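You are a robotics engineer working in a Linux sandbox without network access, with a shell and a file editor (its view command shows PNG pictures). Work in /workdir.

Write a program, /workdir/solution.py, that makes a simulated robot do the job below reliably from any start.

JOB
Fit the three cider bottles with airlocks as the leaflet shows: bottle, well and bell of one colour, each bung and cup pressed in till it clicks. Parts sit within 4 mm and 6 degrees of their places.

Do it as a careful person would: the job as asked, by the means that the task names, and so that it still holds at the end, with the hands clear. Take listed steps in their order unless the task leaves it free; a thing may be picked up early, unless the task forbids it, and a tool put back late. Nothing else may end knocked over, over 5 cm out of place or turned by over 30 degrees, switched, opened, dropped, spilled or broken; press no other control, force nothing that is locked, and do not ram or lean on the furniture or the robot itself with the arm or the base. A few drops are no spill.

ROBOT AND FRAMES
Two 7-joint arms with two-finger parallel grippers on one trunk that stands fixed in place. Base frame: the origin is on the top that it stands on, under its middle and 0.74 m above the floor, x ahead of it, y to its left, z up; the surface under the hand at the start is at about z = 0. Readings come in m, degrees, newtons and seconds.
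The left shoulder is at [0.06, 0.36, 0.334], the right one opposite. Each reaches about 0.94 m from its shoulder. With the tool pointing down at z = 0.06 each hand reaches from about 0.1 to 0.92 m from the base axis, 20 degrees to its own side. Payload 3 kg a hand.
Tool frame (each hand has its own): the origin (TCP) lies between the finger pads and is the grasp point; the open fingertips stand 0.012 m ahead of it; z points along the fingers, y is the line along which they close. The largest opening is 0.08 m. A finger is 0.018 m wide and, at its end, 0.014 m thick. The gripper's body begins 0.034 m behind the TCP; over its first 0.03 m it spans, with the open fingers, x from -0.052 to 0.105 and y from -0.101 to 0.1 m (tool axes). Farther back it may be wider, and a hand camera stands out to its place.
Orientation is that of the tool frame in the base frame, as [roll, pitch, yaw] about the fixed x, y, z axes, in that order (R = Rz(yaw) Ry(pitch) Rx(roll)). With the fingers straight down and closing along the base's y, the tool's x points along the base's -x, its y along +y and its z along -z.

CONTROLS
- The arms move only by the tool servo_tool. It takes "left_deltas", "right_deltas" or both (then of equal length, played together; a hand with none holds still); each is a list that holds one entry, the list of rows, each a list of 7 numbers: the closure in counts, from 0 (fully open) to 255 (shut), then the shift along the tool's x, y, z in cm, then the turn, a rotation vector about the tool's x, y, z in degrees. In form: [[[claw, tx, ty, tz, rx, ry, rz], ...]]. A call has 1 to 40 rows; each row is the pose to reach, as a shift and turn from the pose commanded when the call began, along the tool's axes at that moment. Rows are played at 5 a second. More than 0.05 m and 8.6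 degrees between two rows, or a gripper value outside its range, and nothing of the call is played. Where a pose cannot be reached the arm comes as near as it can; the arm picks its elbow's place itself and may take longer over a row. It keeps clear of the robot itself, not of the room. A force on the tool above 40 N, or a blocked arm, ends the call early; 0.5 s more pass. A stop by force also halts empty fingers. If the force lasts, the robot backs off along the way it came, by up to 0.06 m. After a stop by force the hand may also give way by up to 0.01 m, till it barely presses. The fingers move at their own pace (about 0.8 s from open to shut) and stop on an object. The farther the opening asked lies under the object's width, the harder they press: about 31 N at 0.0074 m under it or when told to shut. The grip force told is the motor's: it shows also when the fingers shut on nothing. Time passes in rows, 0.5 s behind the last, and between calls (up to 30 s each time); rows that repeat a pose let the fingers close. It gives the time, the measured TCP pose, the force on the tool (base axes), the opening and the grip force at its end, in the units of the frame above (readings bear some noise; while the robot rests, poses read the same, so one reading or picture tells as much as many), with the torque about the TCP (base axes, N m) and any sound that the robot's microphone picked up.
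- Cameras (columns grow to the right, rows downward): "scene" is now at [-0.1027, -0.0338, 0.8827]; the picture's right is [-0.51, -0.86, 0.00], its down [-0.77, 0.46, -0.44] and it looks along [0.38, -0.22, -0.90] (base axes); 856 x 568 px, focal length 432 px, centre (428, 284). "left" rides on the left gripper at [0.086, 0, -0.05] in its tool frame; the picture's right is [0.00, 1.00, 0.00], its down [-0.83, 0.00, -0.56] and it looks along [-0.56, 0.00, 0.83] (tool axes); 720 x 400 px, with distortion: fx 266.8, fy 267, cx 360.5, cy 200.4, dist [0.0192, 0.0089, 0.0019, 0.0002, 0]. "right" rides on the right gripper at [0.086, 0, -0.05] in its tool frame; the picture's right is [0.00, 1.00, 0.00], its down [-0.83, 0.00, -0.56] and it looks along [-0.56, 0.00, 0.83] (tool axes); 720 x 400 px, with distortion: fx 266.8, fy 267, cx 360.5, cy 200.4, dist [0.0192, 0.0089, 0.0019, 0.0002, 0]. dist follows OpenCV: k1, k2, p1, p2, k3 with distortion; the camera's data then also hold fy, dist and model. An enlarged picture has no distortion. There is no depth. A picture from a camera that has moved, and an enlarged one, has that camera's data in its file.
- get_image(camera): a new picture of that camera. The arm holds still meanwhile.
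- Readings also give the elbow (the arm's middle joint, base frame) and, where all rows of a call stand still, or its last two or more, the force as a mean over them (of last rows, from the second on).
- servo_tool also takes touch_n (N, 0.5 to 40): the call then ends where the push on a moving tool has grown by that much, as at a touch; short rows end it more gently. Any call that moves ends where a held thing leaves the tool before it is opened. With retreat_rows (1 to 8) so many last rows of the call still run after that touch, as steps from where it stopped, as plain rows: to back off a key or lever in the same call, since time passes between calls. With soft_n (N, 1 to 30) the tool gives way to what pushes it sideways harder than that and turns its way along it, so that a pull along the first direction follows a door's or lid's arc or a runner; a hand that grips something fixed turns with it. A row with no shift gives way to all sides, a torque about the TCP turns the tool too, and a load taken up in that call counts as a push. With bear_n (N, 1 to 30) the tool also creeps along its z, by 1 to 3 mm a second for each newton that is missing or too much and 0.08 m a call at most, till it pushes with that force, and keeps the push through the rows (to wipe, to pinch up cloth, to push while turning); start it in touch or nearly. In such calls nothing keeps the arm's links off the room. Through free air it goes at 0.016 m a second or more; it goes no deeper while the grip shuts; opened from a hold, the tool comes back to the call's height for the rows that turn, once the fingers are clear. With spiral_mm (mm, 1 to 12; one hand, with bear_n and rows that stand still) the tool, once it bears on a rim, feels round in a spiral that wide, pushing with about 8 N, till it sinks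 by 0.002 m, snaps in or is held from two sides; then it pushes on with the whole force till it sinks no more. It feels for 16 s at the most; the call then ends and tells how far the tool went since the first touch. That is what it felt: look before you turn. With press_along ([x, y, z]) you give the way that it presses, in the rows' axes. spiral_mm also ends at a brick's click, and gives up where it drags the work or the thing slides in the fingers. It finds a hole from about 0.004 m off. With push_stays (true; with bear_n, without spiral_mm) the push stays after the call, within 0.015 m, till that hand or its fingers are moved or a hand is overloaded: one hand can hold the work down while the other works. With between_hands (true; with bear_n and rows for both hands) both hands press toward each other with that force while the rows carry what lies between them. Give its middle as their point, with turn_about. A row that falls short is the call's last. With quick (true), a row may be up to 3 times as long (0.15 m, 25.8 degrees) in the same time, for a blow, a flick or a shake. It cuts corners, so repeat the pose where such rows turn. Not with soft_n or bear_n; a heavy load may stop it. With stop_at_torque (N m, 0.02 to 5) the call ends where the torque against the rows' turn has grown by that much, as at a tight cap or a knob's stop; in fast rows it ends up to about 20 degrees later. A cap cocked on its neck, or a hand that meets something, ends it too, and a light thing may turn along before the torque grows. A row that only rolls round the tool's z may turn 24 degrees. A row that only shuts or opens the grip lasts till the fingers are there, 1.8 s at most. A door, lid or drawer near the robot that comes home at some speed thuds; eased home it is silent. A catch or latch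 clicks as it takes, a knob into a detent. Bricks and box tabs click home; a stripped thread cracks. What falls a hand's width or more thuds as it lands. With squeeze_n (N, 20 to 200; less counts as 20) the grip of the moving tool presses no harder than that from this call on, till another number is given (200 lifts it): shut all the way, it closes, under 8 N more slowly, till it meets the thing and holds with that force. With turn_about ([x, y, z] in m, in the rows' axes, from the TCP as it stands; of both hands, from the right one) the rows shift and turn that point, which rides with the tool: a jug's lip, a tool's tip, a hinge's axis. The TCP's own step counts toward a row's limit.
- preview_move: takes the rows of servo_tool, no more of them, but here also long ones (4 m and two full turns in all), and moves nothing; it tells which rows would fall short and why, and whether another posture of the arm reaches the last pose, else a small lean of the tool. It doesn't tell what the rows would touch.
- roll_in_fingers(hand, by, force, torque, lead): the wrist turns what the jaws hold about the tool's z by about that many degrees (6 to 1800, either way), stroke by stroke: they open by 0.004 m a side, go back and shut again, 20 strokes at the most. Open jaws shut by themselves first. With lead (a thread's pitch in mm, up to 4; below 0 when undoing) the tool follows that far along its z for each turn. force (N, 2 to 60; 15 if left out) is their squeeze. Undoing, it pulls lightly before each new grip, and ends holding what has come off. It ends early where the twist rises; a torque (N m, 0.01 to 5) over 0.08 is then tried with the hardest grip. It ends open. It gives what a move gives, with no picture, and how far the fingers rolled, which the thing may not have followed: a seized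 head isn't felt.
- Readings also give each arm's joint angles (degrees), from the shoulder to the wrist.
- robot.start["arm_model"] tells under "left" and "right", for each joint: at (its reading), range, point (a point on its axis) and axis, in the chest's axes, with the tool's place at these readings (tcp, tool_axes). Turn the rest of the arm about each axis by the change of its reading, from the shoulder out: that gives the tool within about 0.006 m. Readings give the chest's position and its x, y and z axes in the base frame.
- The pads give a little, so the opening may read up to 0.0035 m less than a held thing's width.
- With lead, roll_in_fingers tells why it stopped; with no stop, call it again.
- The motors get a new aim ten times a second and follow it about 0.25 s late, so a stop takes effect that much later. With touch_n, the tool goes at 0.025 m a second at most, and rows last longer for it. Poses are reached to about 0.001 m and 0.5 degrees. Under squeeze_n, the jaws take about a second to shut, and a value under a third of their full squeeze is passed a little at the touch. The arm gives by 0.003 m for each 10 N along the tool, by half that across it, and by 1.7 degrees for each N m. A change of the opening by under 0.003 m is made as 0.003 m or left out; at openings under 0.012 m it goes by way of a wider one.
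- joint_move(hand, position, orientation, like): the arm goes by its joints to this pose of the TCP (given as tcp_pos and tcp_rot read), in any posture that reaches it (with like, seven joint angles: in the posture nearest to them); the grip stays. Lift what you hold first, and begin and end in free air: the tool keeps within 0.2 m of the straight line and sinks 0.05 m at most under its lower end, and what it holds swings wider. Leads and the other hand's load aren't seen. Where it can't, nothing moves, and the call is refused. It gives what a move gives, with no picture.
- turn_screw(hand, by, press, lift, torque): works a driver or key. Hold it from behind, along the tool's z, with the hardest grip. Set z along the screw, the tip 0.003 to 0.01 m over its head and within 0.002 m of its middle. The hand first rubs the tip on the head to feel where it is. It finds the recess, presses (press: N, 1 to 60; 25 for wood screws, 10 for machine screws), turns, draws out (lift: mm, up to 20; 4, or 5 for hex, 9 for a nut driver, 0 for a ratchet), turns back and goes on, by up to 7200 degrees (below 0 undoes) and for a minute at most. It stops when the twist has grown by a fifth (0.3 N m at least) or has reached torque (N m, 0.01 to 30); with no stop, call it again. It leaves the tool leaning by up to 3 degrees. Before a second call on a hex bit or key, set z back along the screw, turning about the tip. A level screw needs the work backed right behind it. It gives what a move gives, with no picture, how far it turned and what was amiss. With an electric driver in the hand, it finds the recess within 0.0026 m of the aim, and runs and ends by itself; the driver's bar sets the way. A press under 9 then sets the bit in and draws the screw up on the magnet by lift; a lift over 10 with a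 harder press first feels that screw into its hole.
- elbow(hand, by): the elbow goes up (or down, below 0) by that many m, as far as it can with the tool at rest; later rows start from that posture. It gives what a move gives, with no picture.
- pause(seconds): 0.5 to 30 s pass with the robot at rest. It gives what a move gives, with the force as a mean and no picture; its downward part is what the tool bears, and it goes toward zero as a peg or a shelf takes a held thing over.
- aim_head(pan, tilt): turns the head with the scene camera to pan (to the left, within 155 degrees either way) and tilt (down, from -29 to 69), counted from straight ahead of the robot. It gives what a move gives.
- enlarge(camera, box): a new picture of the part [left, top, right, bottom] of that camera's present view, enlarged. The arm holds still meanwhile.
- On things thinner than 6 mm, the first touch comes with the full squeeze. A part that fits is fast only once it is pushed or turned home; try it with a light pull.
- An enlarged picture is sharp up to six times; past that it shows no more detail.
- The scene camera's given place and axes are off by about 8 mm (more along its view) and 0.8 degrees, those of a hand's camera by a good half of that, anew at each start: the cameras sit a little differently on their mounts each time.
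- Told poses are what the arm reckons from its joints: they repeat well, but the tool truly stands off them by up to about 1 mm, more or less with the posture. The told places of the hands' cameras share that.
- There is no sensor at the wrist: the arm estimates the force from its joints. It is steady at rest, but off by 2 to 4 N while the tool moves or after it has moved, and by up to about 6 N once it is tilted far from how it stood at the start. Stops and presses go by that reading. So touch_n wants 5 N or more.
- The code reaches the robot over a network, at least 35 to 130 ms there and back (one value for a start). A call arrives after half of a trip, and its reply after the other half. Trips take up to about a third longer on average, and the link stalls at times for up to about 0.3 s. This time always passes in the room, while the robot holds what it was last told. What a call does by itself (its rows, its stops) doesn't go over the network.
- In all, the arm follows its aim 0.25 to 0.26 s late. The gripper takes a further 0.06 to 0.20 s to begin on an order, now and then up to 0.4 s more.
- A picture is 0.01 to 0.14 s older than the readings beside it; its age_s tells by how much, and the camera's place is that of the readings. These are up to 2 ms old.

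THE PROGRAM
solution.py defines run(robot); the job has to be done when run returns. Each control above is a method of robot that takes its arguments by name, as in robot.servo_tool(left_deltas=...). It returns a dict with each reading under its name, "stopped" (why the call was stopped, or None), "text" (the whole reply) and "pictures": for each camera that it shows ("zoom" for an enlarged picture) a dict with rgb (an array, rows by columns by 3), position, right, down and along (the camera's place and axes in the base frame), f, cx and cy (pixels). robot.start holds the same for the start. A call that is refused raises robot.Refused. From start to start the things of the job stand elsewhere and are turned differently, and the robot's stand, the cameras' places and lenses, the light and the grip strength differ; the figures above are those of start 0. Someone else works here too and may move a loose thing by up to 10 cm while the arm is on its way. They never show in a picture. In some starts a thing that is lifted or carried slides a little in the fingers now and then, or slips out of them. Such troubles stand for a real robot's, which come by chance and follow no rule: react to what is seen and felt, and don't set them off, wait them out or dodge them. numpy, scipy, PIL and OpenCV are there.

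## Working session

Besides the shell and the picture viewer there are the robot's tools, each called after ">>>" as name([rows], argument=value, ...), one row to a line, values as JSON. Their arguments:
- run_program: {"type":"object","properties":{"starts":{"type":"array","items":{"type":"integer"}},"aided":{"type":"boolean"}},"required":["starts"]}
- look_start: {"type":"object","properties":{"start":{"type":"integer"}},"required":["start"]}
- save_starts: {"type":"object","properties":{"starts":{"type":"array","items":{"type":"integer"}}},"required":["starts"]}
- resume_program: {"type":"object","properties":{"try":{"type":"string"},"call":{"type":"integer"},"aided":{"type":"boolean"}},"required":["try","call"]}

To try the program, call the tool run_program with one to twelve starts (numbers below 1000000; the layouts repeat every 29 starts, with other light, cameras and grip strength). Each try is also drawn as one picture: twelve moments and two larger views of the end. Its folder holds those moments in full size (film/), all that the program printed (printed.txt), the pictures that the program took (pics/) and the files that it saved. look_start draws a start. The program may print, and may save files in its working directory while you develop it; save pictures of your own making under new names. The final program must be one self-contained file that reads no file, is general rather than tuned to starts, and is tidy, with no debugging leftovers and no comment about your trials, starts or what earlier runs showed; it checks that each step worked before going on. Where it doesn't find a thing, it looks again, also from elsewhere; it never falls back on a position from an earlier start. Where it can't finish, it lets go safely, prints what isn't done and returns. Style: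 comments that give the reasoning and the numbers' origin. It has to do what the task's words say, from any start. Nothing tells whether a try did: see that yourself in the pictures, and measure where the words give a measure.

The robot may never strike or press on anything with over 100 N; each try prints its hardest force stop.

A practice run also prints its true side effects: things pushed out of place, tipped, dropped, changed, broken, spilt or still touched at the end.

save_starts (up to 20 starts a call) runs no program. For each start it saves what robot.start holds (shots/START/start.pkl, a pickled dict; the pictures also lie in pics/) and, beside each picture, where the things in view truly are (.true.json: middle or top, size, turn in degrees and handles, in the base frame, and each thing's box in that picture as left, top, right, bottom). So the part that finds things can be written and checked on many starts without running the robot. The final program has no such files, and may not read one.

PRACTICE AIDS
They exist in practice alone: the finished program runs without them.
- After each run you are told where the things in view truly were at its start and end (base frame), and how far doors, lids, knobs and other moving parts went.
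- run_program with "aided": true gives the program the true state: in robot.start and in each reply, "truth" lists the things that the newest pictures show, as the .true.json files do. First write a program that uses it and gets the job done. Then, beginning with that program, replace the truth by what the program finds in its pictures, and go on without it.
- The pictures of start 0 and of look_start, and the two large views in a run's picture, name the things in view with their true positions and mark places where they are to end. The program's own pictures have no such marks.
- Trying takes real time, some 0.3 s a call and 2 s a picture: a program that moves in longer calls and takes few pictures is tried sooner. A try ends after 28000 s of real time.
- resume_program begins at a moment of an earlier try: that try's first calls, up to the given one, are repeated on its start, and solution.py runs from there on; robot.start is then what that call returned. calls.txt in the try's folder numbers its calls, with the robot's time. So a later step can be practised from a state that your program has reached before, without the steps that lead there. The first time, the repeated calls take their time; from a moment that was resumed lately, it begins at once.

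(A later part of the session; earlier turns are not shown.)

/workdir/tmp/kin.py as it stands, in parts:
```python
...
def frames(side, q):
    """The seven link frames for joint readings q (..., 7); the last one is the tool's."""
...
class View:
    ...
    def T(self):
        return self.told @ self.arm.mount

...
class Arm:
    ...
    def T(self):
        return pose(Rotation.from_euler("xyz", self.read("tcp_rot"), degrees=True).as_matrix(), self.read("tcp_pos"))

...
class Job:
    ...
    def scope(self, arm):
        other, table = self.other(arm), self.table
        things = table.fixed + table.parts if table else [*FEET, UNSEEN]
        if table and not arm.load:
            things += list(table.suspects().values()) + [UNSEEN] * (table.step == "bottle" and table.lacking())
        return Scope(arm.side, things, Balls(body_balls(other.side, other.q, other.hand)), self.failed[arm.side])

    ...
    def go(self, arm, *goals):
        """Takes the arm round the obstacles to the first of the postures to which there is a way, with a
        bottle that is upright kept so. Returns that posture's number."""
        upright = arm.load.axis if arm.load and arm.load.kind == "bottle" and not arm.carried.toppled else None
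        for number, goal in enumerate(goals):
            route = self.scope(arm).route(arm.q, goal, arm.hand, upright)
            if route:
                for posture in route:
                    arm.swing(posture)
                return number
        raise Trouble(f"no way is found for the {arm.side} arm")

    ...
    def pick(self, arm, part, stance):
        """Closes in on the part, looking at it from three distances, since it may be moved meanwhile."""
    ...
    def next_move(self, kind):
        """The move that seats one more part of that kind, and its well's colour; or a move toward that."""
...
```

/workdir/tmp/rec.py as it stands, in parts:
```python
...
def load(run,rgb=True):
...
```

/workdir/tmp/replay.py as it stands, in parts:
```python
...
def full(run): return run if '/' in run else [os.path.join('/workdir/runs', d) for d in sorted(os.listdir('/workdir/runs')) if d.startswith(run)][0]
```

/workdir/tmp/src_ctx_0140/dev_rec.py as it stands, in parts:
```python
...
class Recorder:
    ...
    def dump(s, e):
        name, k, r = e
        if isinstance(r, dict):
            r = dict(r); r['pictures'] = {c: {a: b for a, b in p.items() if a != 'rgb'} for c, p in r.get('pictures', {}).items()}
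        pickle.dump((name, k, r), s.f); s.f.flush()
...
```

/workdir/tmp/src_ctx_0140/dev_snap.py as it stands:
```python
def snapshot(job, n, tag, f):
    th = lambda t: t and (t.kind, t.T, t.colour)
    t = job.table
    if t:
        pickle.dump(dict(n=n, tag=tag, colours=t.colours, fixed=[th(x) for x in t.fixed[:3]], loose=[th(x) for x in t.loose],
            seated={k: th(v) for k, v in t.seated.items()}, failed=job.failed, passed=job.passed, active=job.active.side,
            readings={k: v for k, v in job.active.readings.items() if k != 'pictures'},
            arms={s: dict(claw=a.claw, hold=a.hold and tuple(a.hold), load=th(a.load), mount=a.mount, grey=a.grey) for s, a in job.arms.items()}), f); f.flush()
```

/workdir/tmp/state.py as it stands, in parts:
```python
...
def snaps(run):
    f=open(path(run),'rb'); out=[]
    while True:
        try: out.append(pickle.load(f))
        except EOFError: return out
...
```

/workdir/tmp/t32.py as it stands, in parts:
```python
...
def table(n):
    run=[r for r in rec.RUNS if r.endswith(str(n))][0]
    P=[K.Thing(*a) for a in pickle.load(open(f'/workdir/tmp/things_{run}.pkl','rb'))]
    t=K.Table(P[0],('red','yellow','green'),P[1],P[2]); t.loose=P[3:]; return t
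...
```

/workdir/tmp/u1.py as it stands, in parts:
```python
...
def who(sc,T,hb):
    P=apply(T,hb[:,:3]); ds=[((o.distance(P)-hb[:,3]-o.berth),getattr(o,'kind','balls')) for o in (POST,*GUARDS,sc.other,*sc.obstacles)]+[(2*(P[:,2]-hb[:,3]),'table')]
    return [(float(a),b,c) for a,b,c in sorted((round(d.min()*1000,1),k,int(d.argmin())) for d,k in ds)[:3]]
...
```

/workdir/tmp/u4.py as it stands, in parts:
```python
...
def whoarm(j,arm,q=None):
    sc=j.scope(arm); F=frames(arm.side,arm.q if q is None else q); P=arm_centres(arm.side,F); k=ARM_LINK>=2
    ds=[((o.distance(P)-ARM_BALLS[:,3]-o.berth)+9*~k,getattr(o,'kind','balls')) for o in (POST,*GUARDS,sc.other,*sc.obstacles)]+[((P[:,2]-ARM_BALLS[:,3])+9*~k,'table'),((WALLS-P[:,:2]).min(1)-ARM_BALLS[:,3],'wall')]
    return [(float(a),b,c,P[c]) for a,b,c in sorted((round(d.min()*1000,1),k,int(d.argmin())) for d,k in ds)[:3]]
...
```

```bash
cd /workdir; grep -vE "proud|line_up|enter|press|relocate" runs/028_start320/dev.txt | cut -c1-260 | sed -n '/^\[397\]/,/^\[991\]/p'; cat tmp/state.py; cat tmp/u1.py tmp/u4.py | head -60
```

```text
[397] MOVE green bell PUSHES bung by [ 0.042 -0.102  0.   ] at [ 0.403 -0.114  0.028] tilt 0 -> [ 0.179 -0.301  0.064] right cost 3.8 slant 45 h 57.5 cpu 179
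[414] t=577 held sup 0.73 slant 47 h 58.4 y 0.6/0.01 w 0.0165 g 44.0 
[420] t=584 held sup 0.70 slant 52 h 56.7 y 0.3/0.00 w 0.0165 g 44.0 
[425] servo_tool ['stopped in row 4 (right hand): TOUCH']
[437] t=604 held sup 0.70 slant 52 h 56.6 y -0.0/-0.00 w 0.0165 g 44.0 
[456] t=628 hunt missing [] cpu 184
[456] MOVE green bell PUSHES bung by [ 0.042 -0.102  0.   ] at [0.295 0.348 0.028] tilt 0 -> [ 0.178 -0.302  0.064] right cost 4.1 slant 45 h 57.5 cpu 263
[475] t=683 held sup 0.74 slant 46 h 59.1 y -0.1/-0.00 w 0.0165 g 44.0 
[481] joint_move ['stopped (right hand): the force on the tool passed its limit at 67 N (the readings are from after the stop)']
TROUBLE the right arm did not arrive as planned None
[490] t=702 held sup 0.78 slant 46 h 59.4 y -0.4/-0.01 w 0.0165 g 43.8 
[496] MOVE green bell PUSHES bung by [ 0.042 -0.102  0.   ] at [0.29  0.35  0.028] tilt 4 -> [ 0.178 -0.302  0.064] left cost 5.4 slant 45 h 57.5 cpu 344
[527] t=778 held sup 0.77 slant 47 h 57.2 y -0.1/-0.00 w 0.0163 g 44.8 
[536] t=786 held sup 0.73 slant 51 h 56.5 y -0.3/-0.00 w 0.0165 g 44.0 
[540] servo_tool ['stopped in row 4 (left hand): TOUCH']
TROUBLE the left hand was held up: stopped in row 4 (left hand): the force on the tool changed by as much as was asked; the commanded pose now lies on the row's line, as far along as the tool got None
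[549] t=802 held sup 0.72 slant 58 h 57.1 y -0.1/-0.00 w 0.0163 g 44.1 
[552] servo_tool ['stopped in row 8 (left hand): TOUCH']
[603] t=858 hunt missing [] cpu 355
[603] MOVE green bell PUSHES bung by [ 0.042 -0.102  0.   ] at [0.308 0.359 0.028] tilt 0 -> [ 0.178 -0.302  0.064] right cost 4.6 slant 45 h 57.5 cpu 435
[619] t=908 held sup 0.73 slant 47 h 58.6 y 0.1/-0.00 w 0.0160 g 44.2 
[630] t=922 held sup 0.72 slant 53 h 56.6 y 0.1/0.00 w 0.0160 g 44.6 
[635] servo_tool ['stopped in row 4 (right hand): TOUCH']
[645] t=942 held sup 0.70 slant 53 h 56.9 y -0.6/-0.00 w 0.0163 g 43.9 
[664] t=963 hunt missing [] cpu 441
[664] MOVE green bell PUSHES bung by [ 0.042 -0.102  0.   ] at [0.293 0.349 0.028] tilt 0 -> [ 0.179 -0.304  0.062] left cost 4.8 slant 45 h 54.0 cpu 505
[684] t=1018 held sup 0.75 slant 47 h 54.2 y 0.1/-0.00 w 0.0165 g 44.5 
[693] t=1028 held sup 0.78 slant 49 h 53.3 y -0.0/-0.00 w 0.0165 g 43.3 
[698] servo_tool ['stopped in row 6 (left hand): TOUCH']
[708] t=1047 held sup 0.68 slant 49 h 53.3 y 0.0/-0.00 w 0.0165 g 44.8 
[711] servo_tool ['stopped in row 8 (left hand): TOUCH']
[729] t=1071 hunt missing [] cpu 509
[729] MOVE green bell PUSHES bung by [ 0.042 -0.102  0.   ] at [0.3   0.361 0.028] tilt 3 -> [ 0.181 -0.308  0.061] left cost 4.6 slant 45 h 54.0 cpu 571
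[748] t=1123 held sup 0.71 slant 47 h 54.4 y 0.1/-0.00 w 0.0168 g 44.0 
[756] t=1132 held sup 0.77 slant 49 h 53.6 y -0.1/-0.00 w 0.0168 g 43.7 
[761] servo_tool ['stopped in row 6 (left hand): TOUCH']
[770] t=1150 held sup 0.65 slant 50 h 53.7 y 0.0/-0.00 w 0.0168 g 44.1 
[792] t=1177 hunt missing [] cpu 576
[792] MOVE green bell PUSHES bung by [ 0.055 -0.095  0.   ] at [0.302 0.36  0.028] tilt 0 -> [ 0.173 -0.3    0.063] left cost 6.0 slant 45 h 57.5 cpu 626
[812] t=1233 held sup 0.75 slant 46 h 57.0 y 0.3/-0.00 w 0.0163 g 43.8 
[818] joint_move ['stopped (left hand): the force on the tool passed its limit at 40 N (the readings are from after the stop)']
TROUBLE the left arm did not arrive as planned None
[827] t=1251 held sup 0.76 slant 46 h 56.3 y 0.2/-0.01 w 0.0163 g 44.2 
[830] servo_tool ['stopped in row 8 (left hand): TOUCH']
[833] MOVE yellow bell PUSHES bung by [ 0.055 -0.095  0.   ] at [0.25  0.549 0.028] tilt 0 -> [ 0.173 -0.3    0.063] left cost 5.7 slant 45 h 57.5 cpu 678
[846] t=1304 held sup 0.80 slant 47 h 56.8 y 0.3/0.00 w 0.0160 g 44.0 
[856] t=1314 held sup 0.71 slant 54 h 56.0 y -0.1/-0.00 w 0.0163 g 44.0 
[857] preview_move ["left hand would fall short: row 2, 3 (row 2: the arm would meet the robot's body; short by 0.003 m and 0.0 degrees; no clear posture reaches the last pose from here; it does with the tool turned by [-5.0, 13.0, -6.0] degrees about the base
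TROUBLE the left arm cannot move straight on None
[867] t=1326 held SLIP sup 0.68 slant 79 h 56.4 y 0.0/0.00 w 0.0165 g 44.0 
[873] MOVE green bell PUSHES bung by [ 0.055 -0.095  0.   ] at [0.299 0.359 0.028] tilt 0 -> [ 0.173 -0.3    0.063] left cost 5.7 slant 45 h 57.5 cpu 729
[887] t=1381 held sup 0.78 slant 46 h 57.5 y 0.0/-0.01 w 0.0160 g 44.7 
[895] t=1389 held sup 0.71 slant 54 h 56.9 y -0.1/-0.00 w 0.0165 g 43.6 
[896] preview_move ["left hand would fall short: row 2, 3 (row 2: the arm would meet the robot's body; short by 0.004 m and 0.0 degrees; no clear posture reaches the last pose from here; it does with the tool turned by [-5.0, 13.0, -6.0] degrees about the base
TROUBLE the left arm cannot move straight on None
[905] t=1400 held SLIP sup 0.63 slant 59 h 61.6 y -0.1/0.00 w 0.0165 g 44.1 
[911] MOVE red bell PUSHES bung by [ 0.055 -0.095  0.   ] at [ 0.177 -0.171  0.029] tilt 0 -> [ 0.173 -0.3    0.063] right cost 6.4 slant 45 h 57.5 cpu 781
[935] t=1467 held sup 0.78 slant 48 h 58.5 y 0.0/0.00 w 0.0160 g 44.2 
[941] t=1474 held sup 0.69 slant 53 h 57.1 y 0.4/-0.00 w 0.0165 g 44.3 
[942] preview_move ["right hand would fall short: row 3 (row 3: the arm would meet the robot's body; short by 0.004 m and 0.0 degrees; no clear posture reaches the last pose from here; it does with the tool turned by [-10.0, 11.0, 4.0] degrees about the base a
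TROUBLE the right arm cannot move straight on None
[946] t=1478 held SLIP sup 0.75 slant 65 h 58.0 y 0.0/0.00 w 0.0165 g 44.1 
[952] MOVE red bell PUSHES bung by [ 0.042 -0.102  0.   ] at [ 0.318 -0.452  0.028] tilt 0 -> [ 0.18  -0.297  0.061] right cost 2.2 slant 45 h 55.0 cpu 852
[965] t=1531 held sup 0.77 slant 46 h 55.7 y -0.2/-0.00 w 0.0163 g 44.0 
[968] t=1534 held sup 0.77 slant 47 h 55.9 y -0.0/-0.00 w 0.0163 g 44.4 
[976] t=1551 held sup 0.76 slant 48 h 55.5 y 0.2/0.00 w 0.0163 g 44.0 
[991] t=1567 hunt missing [] cpu 857
"""state.py RUN : replay and write snap.pkl;  load(run, n, K) -> Job at that snapshot"""
import sys, os, pickle; sys.path.insert(0,'/workdir/tmp')
import rec, replay, numpy as np
def path(run):
    p=replay.full(run)+'/snap.pkl'
    return p if os.path.exists(p) else '/workdir/tmp/snap_'+os.path.basename(replay.full(run))+'.pkl'
def make(run,stop=None):
    d=replay.full(run); m=replay.module(d+'/solution.py'); m.dev=lambda *a:None
    ns={'pickle':pickle}; exec(open('/workdir/src/dev_snap.py').read(),ns); f=open(path(run),'wb')
    R=replay.Rep(rec.load(d),stop); job=m.Job(R)
    tr=m.Job.transfer
    def t(s,*a): ns['snapshot'](s,R.n,'move',f); return tr(s,*a)
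    m.Job.transfer=t; init=m.Trouble.__init__
    def i(s,text,near=None): init(s,text,near); ns['snapshot'](job,R.n,text,f)
    m.Trouble.__init__=i
    try: job.run()
    except replay.End as e: print(run,e)
def snaps(run):
    f=open(path(run),'rb'); out=[]
    while True:
        try: out.append(pickle.load(f))
        except EOFError: return out
def load(run,n,K,k=0):
    s=[x for x in snaps(run) if x['n']>=n][k]; print('snapshot',s['n'],s['tag'])
    job=K.Job(type('R',(),{'start':s['readings']})); th=lambda a:a and K.Thing(*a)
    F=[th(a) for a in s['fixed']]; t=job.table=K.Table(F[0],s['colours'],F[1],F[2])
    t.loose=[th(a) for a in s['loose']]; t.seated={k:th(v) for k,v in s['seated'].items()}
    job.failed,job.passed,job.active=s['failed'],s['passed'],job.arms[s['active']]
    for side,a in s['arms'].items():
        arm=job.arms[side]; arm.claw,arm.hold,arm.load,arm.mount,arm.grey=a['claw'],a['hold'] and K.Hold(*a['hold']),th(a['load']),a['mount'],a['grey']
    return job
def views(run,job,K,lo,hi):
    L=rec.load(replay.full(run),rgb=False); import glob,cv2
    files=sorted(glob.glob(replay.full(run)+'/pics/*.png'),key=lambda f:int(os.path.basename(f).split('_')[0]))[3:]
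    R=dict(L[0][2]); V=[]
    for n,(name,k,r) in enumerate(L[1:],1):
        if not isinstance(r,dict): continue
        fn=[files.pop(0) for c in r['pictures']]
        if name=='enlarge' and lo<=n<=hi:
            arms={s:K.Arm(None,s,dict(R)) for s in K.SIDES}; a=arms[k['camera']]; a.mount,a.grey=job.arms[a.side].mount,job.arms[a.side].grey
            p=dict(r['pictures']['zoom'],rgb=np.ascontiguousarray(cv2.imread(fn[0])[:,:,::-1]))
            body=np.concatenate([K.POST.balls]+[K.body_balls(b.side,b.q,K.hand_balls(b.opening)) for b in arms.values()])
            if p['f']>1.1*K.FOCAL: body=body[np.linalg.norm(body[:,:3]-(a.T@K.CAMERA)[:3,3],axis=1)-body[:,3]<.25]
            v=K.View(p,a,body); v.n,v.file=n,fn[0]; V.append(v)
        elif name not in('enlarge','preview_move'): R.update(r)
    return V
if __name__=='__main__':
    for r in sys.argv[1:]: make(r)
import sys; sys.path.insert(0,'/workdir/tmp')
import kin as K, state, numpy as np
from kin import *
np.set_printoptions(precision=3,suppress=True,linewidth=160)
def who(sc,T,hb):
    P=apply(T,hb[:,:3]); ds=[((o.distance(P)-hb[:,3]-o.berth),getattr(o,'kind','balls')) for o in (POST,*GUARDS,sc.other,*sc.obstacles)]+[(2*(P[:,2]-hb[:,3]),'table')]
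    return [(float(a),b,c) for a,b,c in sorted((round(d.min()*1000,1),k,int(d.argmin())) for d,k in ds)[:3]]
if __name__=='__main__':
  for run,n in (('026_start297',250),('026_start298',300)):
    j=state.load(run,n,K); print(j.table.missing(), j.arms['left'].q, j.arms['right'].q)
    arm=j.arms['right']; part=[p for p in j.table.loose if p.kind=='bottle']; print([(str(p),p.centre) for p in part])
    T=j.failed['right'][-1] if j.failed['right'] else shifted(arm.T,BACK*arm.T[:3,2])
    T=shifted(arm.T,BACK*arm.T[:3,2])
    for z in (0,.055,.11): print(who(j.scope(arm),shifted(T,z*UP),hand_balls(.03)))
from u1 import *
def whoarm(j,arm,q=None):
    sc=j.scope(arm); F=frames(arm.side,arm.q if q is None else q); P=arm_centres(arm.side,F); k=ARM_LINK>=2
    ds=[((o.distance(P)-ARM_BALLS[:,3]-o.berth)+9*~k,getattr(o,'kind','balls')) for o in (POST,*GUARDS,sc.other,*sc.obstacles)]+[((P[:,2]-ARM_BALLS[:,3])+9*~k,'table'),((WALLS-P[:,:2]).min(1)-ARM_BALLS[:,3],'wall')]
    return [(float(a),b,c,P[c]) for a,b,c in sorted((round(d.min()*1000,1),k,int(d.argmin())) for d,k in ds)[:3]]
if __name__=='__main__':
    j=state.load('026_start300',644,K); arm=j.arms['left']; print(arm.q,arm.T,whoarm(j,arm),who(j.scope(arm),arm.T,arm.hand)); print(j.table.leaflet.T)
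    import rec,replay
    L=rec.load(replay.full('026_start300'),rgb=False)
    for n in range(638,647):
        nm,k,r=L[n]
        if 'left_joint angles' in r: print(n,nm,r['left_joint angles'],r['left_tcp_pos'],k.get('like') and np.round(k['like'],1),whoarm(j,arm,np.array(r['left_joint angles']))[0])
```

```bash
cd /workdir; cat > tmp/x1.py <<'EOF'
from u4 import *
import rec,replay
run,lo,hi,side=sys.argv[1],int(sys.argv[2]),int(sys.argv[3]),sys.argv[4]
j=state.load(run,lo,K); arm=j.arms[side]
L=rec.load(replay.full(run),rgb=False)
for n in range(lo,hi+1):
    nm,k,r=L[n]
    if isinstance(r,dict) and side+'_joint angles' in r and nm not in('preview_move',):
        q=np.array(r[side+'_joint angles']); T=frames(side,q)[6]
        print(n,nm[:5],np.round(q),T[:3,3],'F',r[side+'_contact_force'],'off',k.get('like') and np.round(q-k['like']),[x[:3] for x in whoarm(j,arm,q)[:1]],who(j.scope(arm),T,arm.hand)[:2],(r['stopped'] or '')[:60])
    elif not isinstance(r,dict): print(n,nm,str(r)[:150])
EOF
cd tmp; python3 x1.py 028_start320 475 483 right; python3 x1.py 028_start320 812 820 left;  python3 x1.py 028_start320 414 430 right; python3 x1.py 028_start320 856 866 left
```

```text
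snapshot 475 held
476 joint [39. 41. 20. 82. 35. 73. 61.] [0.355 0.268 0.221] F [-0.3, -0.6, -0.3] off [ 0. -0. -0.  0. -0. -0.  0.] [(117.1, 'leaflet', 21)] [(49.8, 'bung', 0), (58.1, 'bottle', 0)] 
477 joint [26. 27. 25. 97. 34. 78. 56.] [0.376 0.173 0.278] F [0.1, -1.6, -0.4] off [ 0.  0. -0. -0.  0.  0.  0.] [(128.7, 'leaflet', 22)] [(49.0, 'bung', 64), (50.4, 'bottle', 64)] 
478 joint [ 13.  12.  30. 112.  34.  82.  52.] [0.37  0.074 0.306] F [1.0, 0.5, 0.7] off [ 1. -0. -1. -0.  0.  0. -0.] [(146.2, 'leaflet', 22)] [(48.3, 'bung', 64), (57.5, 'bottle', 64)] 
479 joint [  4.  10.  36. 124.  24.  82.  35.] [ 0.339 -0.015  0.237] F [-0.1, -0.2, 0.5] off [ 1.  0. -1. -0. -0.  0.  0.] [(111.6, 'leaflet', 21)] [(23.4, 'bottle', 64), (28.6, 'bung', 65)] 
480 joint [ -7.   8.  43. 137.  14.  81.  18.] [ 0.295 -0.11   0.184] F [0.6, -1.1, 0.0] off [-0. -0.  1.  0.  0. -0.  0.] [(100.3, 'leaflet', 21)] [(8.9, 'bottle', 64), (29.8, 'bung', 8)] 
481 joint [-10.   4.  42. 146.  11.  81.   0.] [ 0.264 -0.176  0.162] F [-0.5, -0.4, -0.1] off [ 6. -2. -7. -3.  7. -1. -0.] [(85.0, 'bottle', 22)] [(11.9, 'bottle', 8), (39.6, 'board', 64)] stopped (right hand): the force on the tool passed its limit
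482 servo [ -9.  -3.  42. 144.  14.  88.  -2.] [ 0.264 -0.176  0.203] F [0.2, 0.3, -0.3] off None [(110.0, 'bottle', 22)] [(30.6, 'bottle', 8), (66.1, 'bell', 64)] 
483 joint [  1.  -4.  29. 134.  15.  83.  -2.] [ 0.361 -0.135  0.249] F [-0.1, -0.8, 0.6] off [ 0. -0. -0.  0.  0. -0. -0.] [(124.7, 'leaflet', 22)] [(51.4, 'bottle', 64), (104.6, 'bung', 8)] 
snapshot 812 held
813 joint [  8.   6.   6. 146.   5.  70.   7.] [0.35  0.273 0.129] F [-0.1, 1.7, 0.3] off [-1.  0.  1. -0. -0.  0.  0.] [(106.1, 'bung', 18)] [(13.2, 'cup', 64), (53.0, 'bottle', 0)] 
814 joint [ 13.  12.  11. 138.  15.  66.  17.] [0.373 0.174 0.119] F [1.1, -0.1, -0.1] off [-2.  0.  2. -0. -1. -0.  1.] [(86.1, 'leaflet', 21)] [(9.2, 'cup', 64), (25.5, 'bung', 21)] 
815 joint [ 20.  18.  13. 131.  26.  63.  26.] [0.373 0.067 0.113] F [0.4, 0.5, -0.1] off [-1. -0.  1.  0. -0. -0.  0.] [(74.5, 'leaflet', 21)] [(7.4, 'cup', 64), (20.6, 'bung', 21)] 
816 joint [ 25.  25.  18. 124.  35.  60.  37.] [ 0.351 -0.04   0.111] F [-0.3, -0.2, 1.4] off [-2.  0.  2.  0. -1. -0.  1.] [(73.6, 'leaflet', 21)] [(10.4, 'bottle', 67), (13.2, 'rack', 64)] 
817 joint [ 32.  31.  20. 117.  46.  56.  46.] [ 0.309 -0.141  0.114] F [0.2, 0.5, -0.5] off [-1.  0.  1.  0. -1. -0.  0.] [(58.0, 'bottle', 19)] [(-6.4, 'bottle', 8), (15.1, 'board', 64)] 
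818 joint [ 33.  32.  21. 115.  46.  58.  48.] [ 0.307 -0.151  0.118] F [0.2, -0.3, -0.2] off [ -7.  -5.  -3.   5. -11.   5.  -8.] [(60.0, 'bottle', 19)] [(-4.8, 'bottle', 8), (16.6, 'board', 64)] stopped (left hand): the force on the tool passed its limit 
819 servo [ 32.  27.  21. 115.  45.  61.  51.] [ 0.308 -0.152  0.158] F [1.1, 0.5, 0.3] off None [(90.5, 'bottle', 19)] [(3.9, 'bottle', 8), (39.8, 'board', 64)] 
820 joint [ 25.  21.  18. 120.  46.  62.  43.] [ 0.378 -0.082  0.172] F [1.6, -0.4, -0.4] off [-2.  0.  2.  0. -1. -0.  1.] [(68.8, 'leaflet', 21)] [(33.7, 'bottle', 64), (40.9, 'bung', 8)] 
snapshot 414 held
415 joint [-21.   4.  46. 154.  59.  51.  27.] [ 0.342 -0.119  0.128] F [1.6, -1.2, 0.5] off [ 2.  0. -2. -0.  0.  0. -0.] [(125.8, 'bottle', 19)] [(21.1, 'bottle', 67), (24.4, 'rack', 64)] 
416 joint [-20.   4.  46. 155.  43.  59.  15.] [ 0.283 -0.14   0.119] F [-0.1, 0.1, 0.3] off [ 5. -0. -5. -0.  1.  0. -0.] [(106.2, 'bottle', 18)] [(13.5, 'bottle', 64), (19.0, 'rack', 64)] 
417 joint [-18.   4.  46. 157.  27.  66.   5.] [ 0.231 -0.182  0.116] F [-0.3, -1.3, 0.2] off [ 7. -1. -7.  0.  1.  0. -0.] [(83.0, 'bottle', 18)] [(9.9, 'board', 64), (13.7, 'bottle', 8)] 
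418 joint [-24.   5.  52. 159.  10.  74.  -6.] [ 0.194 -0.238  0.12 ] F [-0.2, -0.2, 1.2] off [ 3.  0. -3. -0.  0.  0. -0.] [(66.8, 'bottle', 18)] [(23.5, 'guard', 64), (23.8, 'bell', 64)] 
419 joint [-28.   6.  57. 161.  -6.  82. -16.] [ 0.18  -0.3    0.133] F [2.0, 2.3, -0.1] off [-1.  0.  1. -0. -0. -0.  0.] [(60.2, 'bottle', 18)] [(-17.6, 'guard', 64), (20.4, 'foot', 64)] 
422 servo [-24.  22.  47. 159. -19.  76.  -5.] [ 0.179 -0.302  0.083] F [0.4, -0.8, -0.4] off None [(44.6, 'bottle', 18)] [(-19.6, 'guard', 64), (-2.1, 'bung', 64)] 
424 servo [-22.  27.  43. 157. -23.  74.  -2.] [ 0.179 -0.301  0.063] F [1.7, -0.7, 0.7] off None [(39.7, 'board', 22)] [(-18.6, 'guard', 64), (-5.2, 'bung', 65)] 
425 servo [-22.  27.  42. 157. -23.  74.  -2.] [ 0.181 -0.307  0.064] F [0.9, 0.8, 4.8] off None [(39.9, 'board', 22)] [(-19.6, 'guard', 64), (-11.2, 'bung', 65)] stopped in row 4 (right hand): the force on the tool changed
426 servo [-27.   5.  55. 161.  -7.  82. -17.] [ 0.182 -0.307  0.133] F [-0.1, 0.6, -0.3] off None [(61.2, 'bottle', 18)] [(-18.6, 'guard', 64), (20.3, 'foot', 64)] 
427 joint [-22.   5.  49. 152.  -2.  77. -12.] [ 0.256 -0.252  0.134] F [-0.1, -1.0, -0.9] off [ 2. -0. -1. -0.  0.  0. -0.] [(84.0, 'bottle', 18)] [(17.4, 'board', 64), (42.8, 'bottle', 13)] 
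428 joint [-21.   6.  47. 144.   3.  72.  -7.] [ 0.333 -0.201  0.151] F [0.7, -0.2, -0.9] off [-2.  0.  2. -0. -0.  0.  0.] [(89.2, 'leaflet', 21)] [(28.8, 'board', 64), (37.6, 'bottle', 8)] 
429 joint [-15.   5.  40. 135.  10.  67.  -3.] [ 0.413 -0.157  0.187] F [0.6, -0.9, -1.7] off [ 1. -0. -1.  0.  0. -0.  0.] [(79.6, 'leaflet', 22)] [(67.0, 'board', 64), (83.9, 'leaflet', 64)] 
430 joint [-14.   6.  39. 126.  14.  63.   2.] [ 0.491 -0.12   0.24 ] F [-0.1, -1.6, -0.9] off [-3.  1.  3. -0. -1.  0.  0.] [(92.3, 'leaflet', 22)] [(31.9, 'leaflet', 64), (146.3, 'board', 64)] 
snapshot 856 held
858 servo [ 41.  40.  32. 104.  65.  50.  69.] [ 0.177 -0.311  0.173] F [1.4, 0.9, -0.7] off None [(55.6, 'balls', 18)] [(-24.6, 'guard', 64), (-2.5, 'balls', 21)] 
859 joint [ 34.  35.  29. 108.  57.  54.  56.] [ 0.262 -0.247  0.168] F [-0.6, 0.2, -1.4] off [-1.  0.  1.  0. -1. -0.  1.] [(69.0, 'bottle', 19)] [(37.1, 'bottle', 13), (46.8, 'board', 64)] 
860 joint [ 27.  30.  25. 112.  50.  59.  42.] [ 0.337 -0.168  0.166] F [-0.9, 0.8, -0.2] off [-2.  0.  2.  0. -1. -0.  0.] [(70.8, 'leaflet', 21)] [(24.8, 'bottle', 8), (43.5, 'board', 64)] 
861 joint [ 22.  25.  19. 117.  43.  65.  28.] [ 0.394 -0.076  0.167] F [-0.2, 0.6, 0.5] off [-1.  0.  1. -0. -0. -0.  0.] [(45.9, 'leaflet', 21)] [(49.3, 'bottle', 66), (62.8, 'rack', 64)] 
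862 joint [ 15.  19.  15. 121.  36.  69.  15.] [0.434 0.024 0.173] F [1.3, -0.3, -0.6] off [-2.  0.  2.  0. -1. -0.  0.] [(40.6, 'leaflet', 21)] [(50.8, 'cup', 64), (59.9, 'leaflet', 64)] 
863 joint [  8.  14.  11. 125.  29.  75.   1.] [0.451 0.129 0.182] F [0.1, -1.4, -0.6] off [-2.  0.  2. -0. -0.  0.  0.] [(48.8, 'leaflet', 21)] [(64.5, 'leaflet', 64), (66.4, 'cup', 64)] 
864 joint [  2.   9.   6. 130.  22.  80. -12.] [0.444 0.23  0.194] F [0.4, -0.1, 0.6] off [-2. -0.  2.  0. -0. -0.  0.] [(72.3, 'leaflet', 21)] [(79.2, 'cup', 64), (79.3, 'leaflet', 64)] 
865 joint [ -4.  14.  -1. 129.  21.  82.  -2.] [0.441 0.325 0.16 ] F [0.0, 0.6, -0.8] off [ 2. -0. -2.  0.  0. -0. -1.] [(106.0, 'leaflet', 22)] [(44.0, 'cup', 64), (78.6, 'leaflet', 64)] 
866 joint [-13.  20.  -5. 128.  19.  85.  10.] [0.415 0.413 0.128] F [-0.5, 0.2, 0.7] off [ 0.  0. -0. -0.  0.  0. -0.] [(140.6, 'leaflet', 18)] [(58.4, 'bell', 64), (74.7, 'cup', 64)] 
```

```bash
cd /workdir; cat tmp/u2.py | head -30; python3 tmp/u2.py 028_start320 414 438 x; cp tmp/m.jpg tmp/m1.jpg; python3 tmp/u2.py 028_start320 846 868 x; cp tmp/m.jpg tmp/m2.jpg
```

```text
import sys; sys.path.insert(0,'/workdir/tmp')
import kin as K, state, numpy as np, mont, cv2
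run,lo,hi=sys.argv[1],int(sys.argv[2]),int(sys.argv[3])
j=state.load(run,lo,K) if len(sys.argv)<5 else None
import rec,replay,glob,os
L=rec.load(replay.full(run),rgb=False)
files=sorted(glob.glob(replay.full(run)+'/pics/*.png'),key=lambda f:int(os.path.basename(f).split('_')[0]))[3:]
out=[]
for n,(name,k,r) in enumerate(L[1:],1):
    if isinstance(r,dict):
        fn=[files.pop(0) for c in r['pictures']]
        if name=='enlarge' and lo<=n<=hi: out.append((n,fn[0]))
print([n for n,_ in out]); out=out[:12]
mont.mont([cv2.imread(f) for _,f in out],3 if len(out)>4 else 2,*((480,267) if len(out)>4 else (640,356)),labels=[n for n,_ in out])
[414, 420, 437]
[846, 856, 867]
```

View /workdir/tmp/m1.jpg

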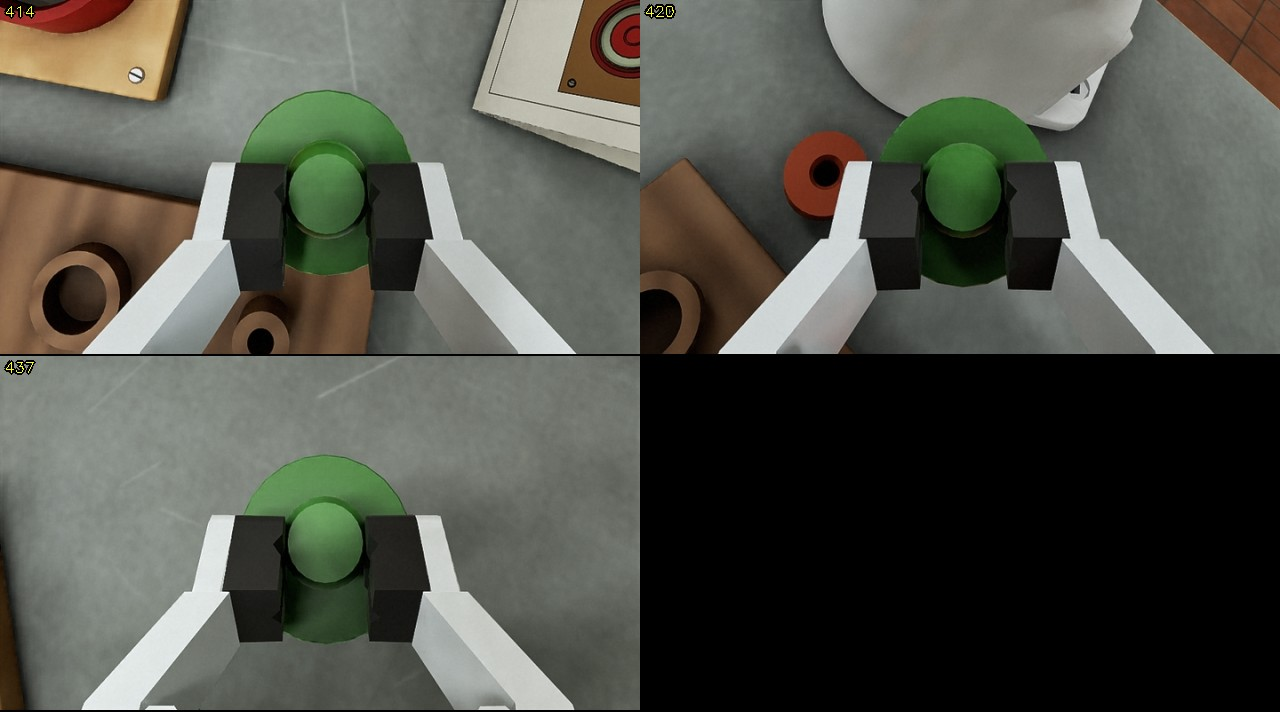

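View /workdir/tmp/m2.jpg

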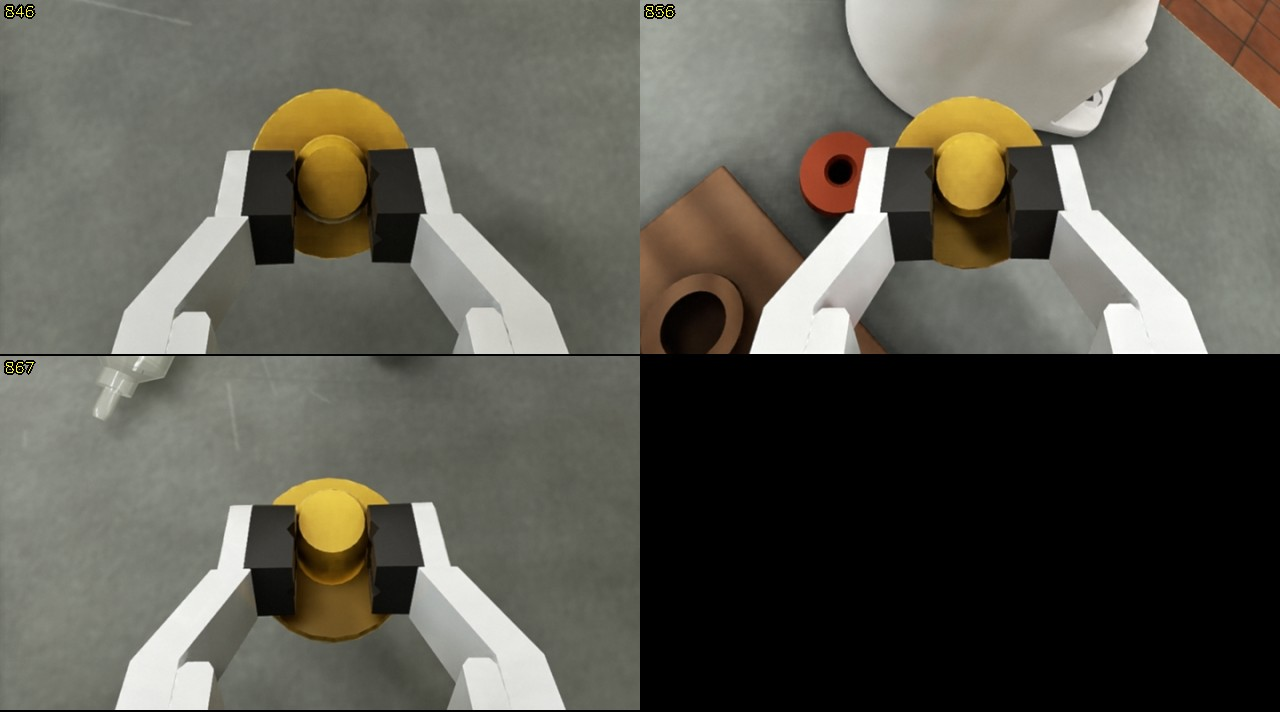

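```bash
cd /workdir; cat > tmp/x2.py <<'EOF'
"""collect the failed routes of runs"""
from u4 import *
import pickle,io,contextlib
out=[]
for run in sys.argv[1:]:
    S=state.snaps(run); seen=0
    for i,s in enumerate(S):
        if s['tag'].startswith('no way is found for') and S[i-1]['tag']=='move' and seen<4:
            seen+=1
            k=[x for x in S if x['n']>=S[i-1]['n']].index(S[i-1]) if False else [id(x) for x in S if x['n']>=S[i-1]['n']].index(id(S[i-1]))
            with contextlib.redirect_stdout(io.StringIO()): j=state.load(run,S[i-1]['n'],K,k)
            m,c=j.next_move(j.table.step)
            k=[id(x) for x in S if x['n']>=s['n']].index(id(s))
            with contextlib.redirect_stdout(io.StringIO()): j=state.load(run,s['n'],K,k)
            arm=j.arms[m.side]; q=m.pick.back; T=frames(m.side,q)[6]
            print(run,s['n'],m.side,np.round(arm.q),'->',np.round(q),T[:3,3],T[:3,2],[x[:3] for x in whoarm(j,arm,q)[:2]],who(j.scope(arm),T,arm.hand)[:2],flush=True)
            out.append((run,s['n'],k,m.side,q))
pickle.dump(out,open('/workdir/tmp/failed_%s.pkl'%sys.argv[1],'wb'))
EOF
cd tmp; export OMP_NUM_THREADS=1 OPENBLAS_NUM_THREADS=1; (python3 x2.py 028_start306 028_start304 > o1.txt 2>&1 & python3 x2.py 028_start330 028_start309 > o2.txt 2>&1; wait); cat o1.txt o2.txt
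```

```text
028_start306 653 left [-55. -35.  -0. 115.   0. 100. -45.] -> [  17.   39.   69.  131.  -50.   66. -142.] [ 0.121 -0.087  0.112] [ 0.134  0.303 -0.943] [(22.0, 'balls', 21), (36.6, 'balls', 18)] [(21.0, 'bung', 0), (22.3, 'cup', 9)]
028_start306 701 left [-54. -35.  -0. 115.   0. 100. -45.] -> [  17.   39.   69.  131.  -50.   66. -142.] [ 0.121 -0.087  0.112] [ 0.134  0.303 -0.943] [(21.9, 'balls', 21), (36.6, 'balls', 18)] [(21.0, 'bung', 0), (23.2, 'cup', 9)]
028_start306 702 left [-54. -35.  -0. 115.   0. 100. -45.] -> [  17.   39.   69.  131.  -50.   66. -142.] [ 0.121 -0.087  0.112] [ 0.134  0.303 -0.943] [(21.9, 'balls', 21), (36.6, 'balls', 18)] [(21.0, 'bung', 0), (23.2, 'cup', 9)]
028_start306 703 right [-55. -35.  -0. 115.   0. 100. -45.] -> [  -3.   18.   90.  155.  130.  -22. -142.] [ 0.135 -0.073  0.121] [-0.009  0.166 -0.986] [(45.5, 'balls', 19), (48.8, 'bell', 22)] [(5.2, 'bung', 9), (9.4, 'cup', 9)]
028_start304 261 left [-55. -35.   0. 115.  -0. 100. -45.] -> [ 66.  18.  12. 131.  -7.  32.  94.] [ 0.164 -0.163  0.119] [-0.001  0.    -1.   ] [(30.4, 'balls', 22), (53.5, 'guard', 22)] [(23.2, 'balls', 15), (23.4, 'guard', 9)]
028_start330 604 right [-55. -35.  -0. 115.  -0. 100. -45.] -> [107.   3. -20. 157. 140. -21. -68.] [ 0.179 -0.115  0.125] [ 0.253  0.053 -0.966] [(44.6, 'balls', 19), (51.1, 'cup', 18)] [(29.4, 'bung', 17), (32.2, 'bottle', 47)]
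028_start330 723 left [-56. -35.   0. 115.   0. 100. -45.] -> [ 78.  14.   0. 132.  -0.  35.  88.] [ 0.171 -0.157  0.145] [-0.001  0.001 -1.   ] [(32.8, 'cup', 22), (36.3, 'balls', 22)] [(15.4, 'cup', 14), (16.8, 'balls', 15)]
028_start330 724 left [-56. -35.   0. 115.   0. 100. -45.] -> [124.  13. -41. 143. -59.  18. -70.] [ 0.13  -0.134  0.135] [ 0.432 -0.249 -0.867] [(22.4, 'balls', 21), (71.2, 'bell', 19)] [(29.5, 'guard', 8), (35.6, 'cup', 21)]
028_start330 725 left [-56. -35.   0. 115.   0. 100. -45.] -> [ 88.  10.  -8. 140. -27.  23.  75.] [ 0.15  -0.145  0.145] [ 0.223 -0.128 -0.966] [(11.7, 'balls', 18), (52.4, 'bell', 19)] [(19.5, 'guard', 9), (31.8, 'cup', 13)]
028_start309 111 left [-20.   5. -24. 143.   1.  47.  -6.] -> [-54.  15.  93. 161. 156. -29.  52.] [0.214 0.258 0.121] [-0.129  0.024 -0.991] [(41.1, 'guard', 22), (65.3, 'bottle', 18)] [(27.6, 'bottle', 21), (28.9, 'guard', 14)]
```

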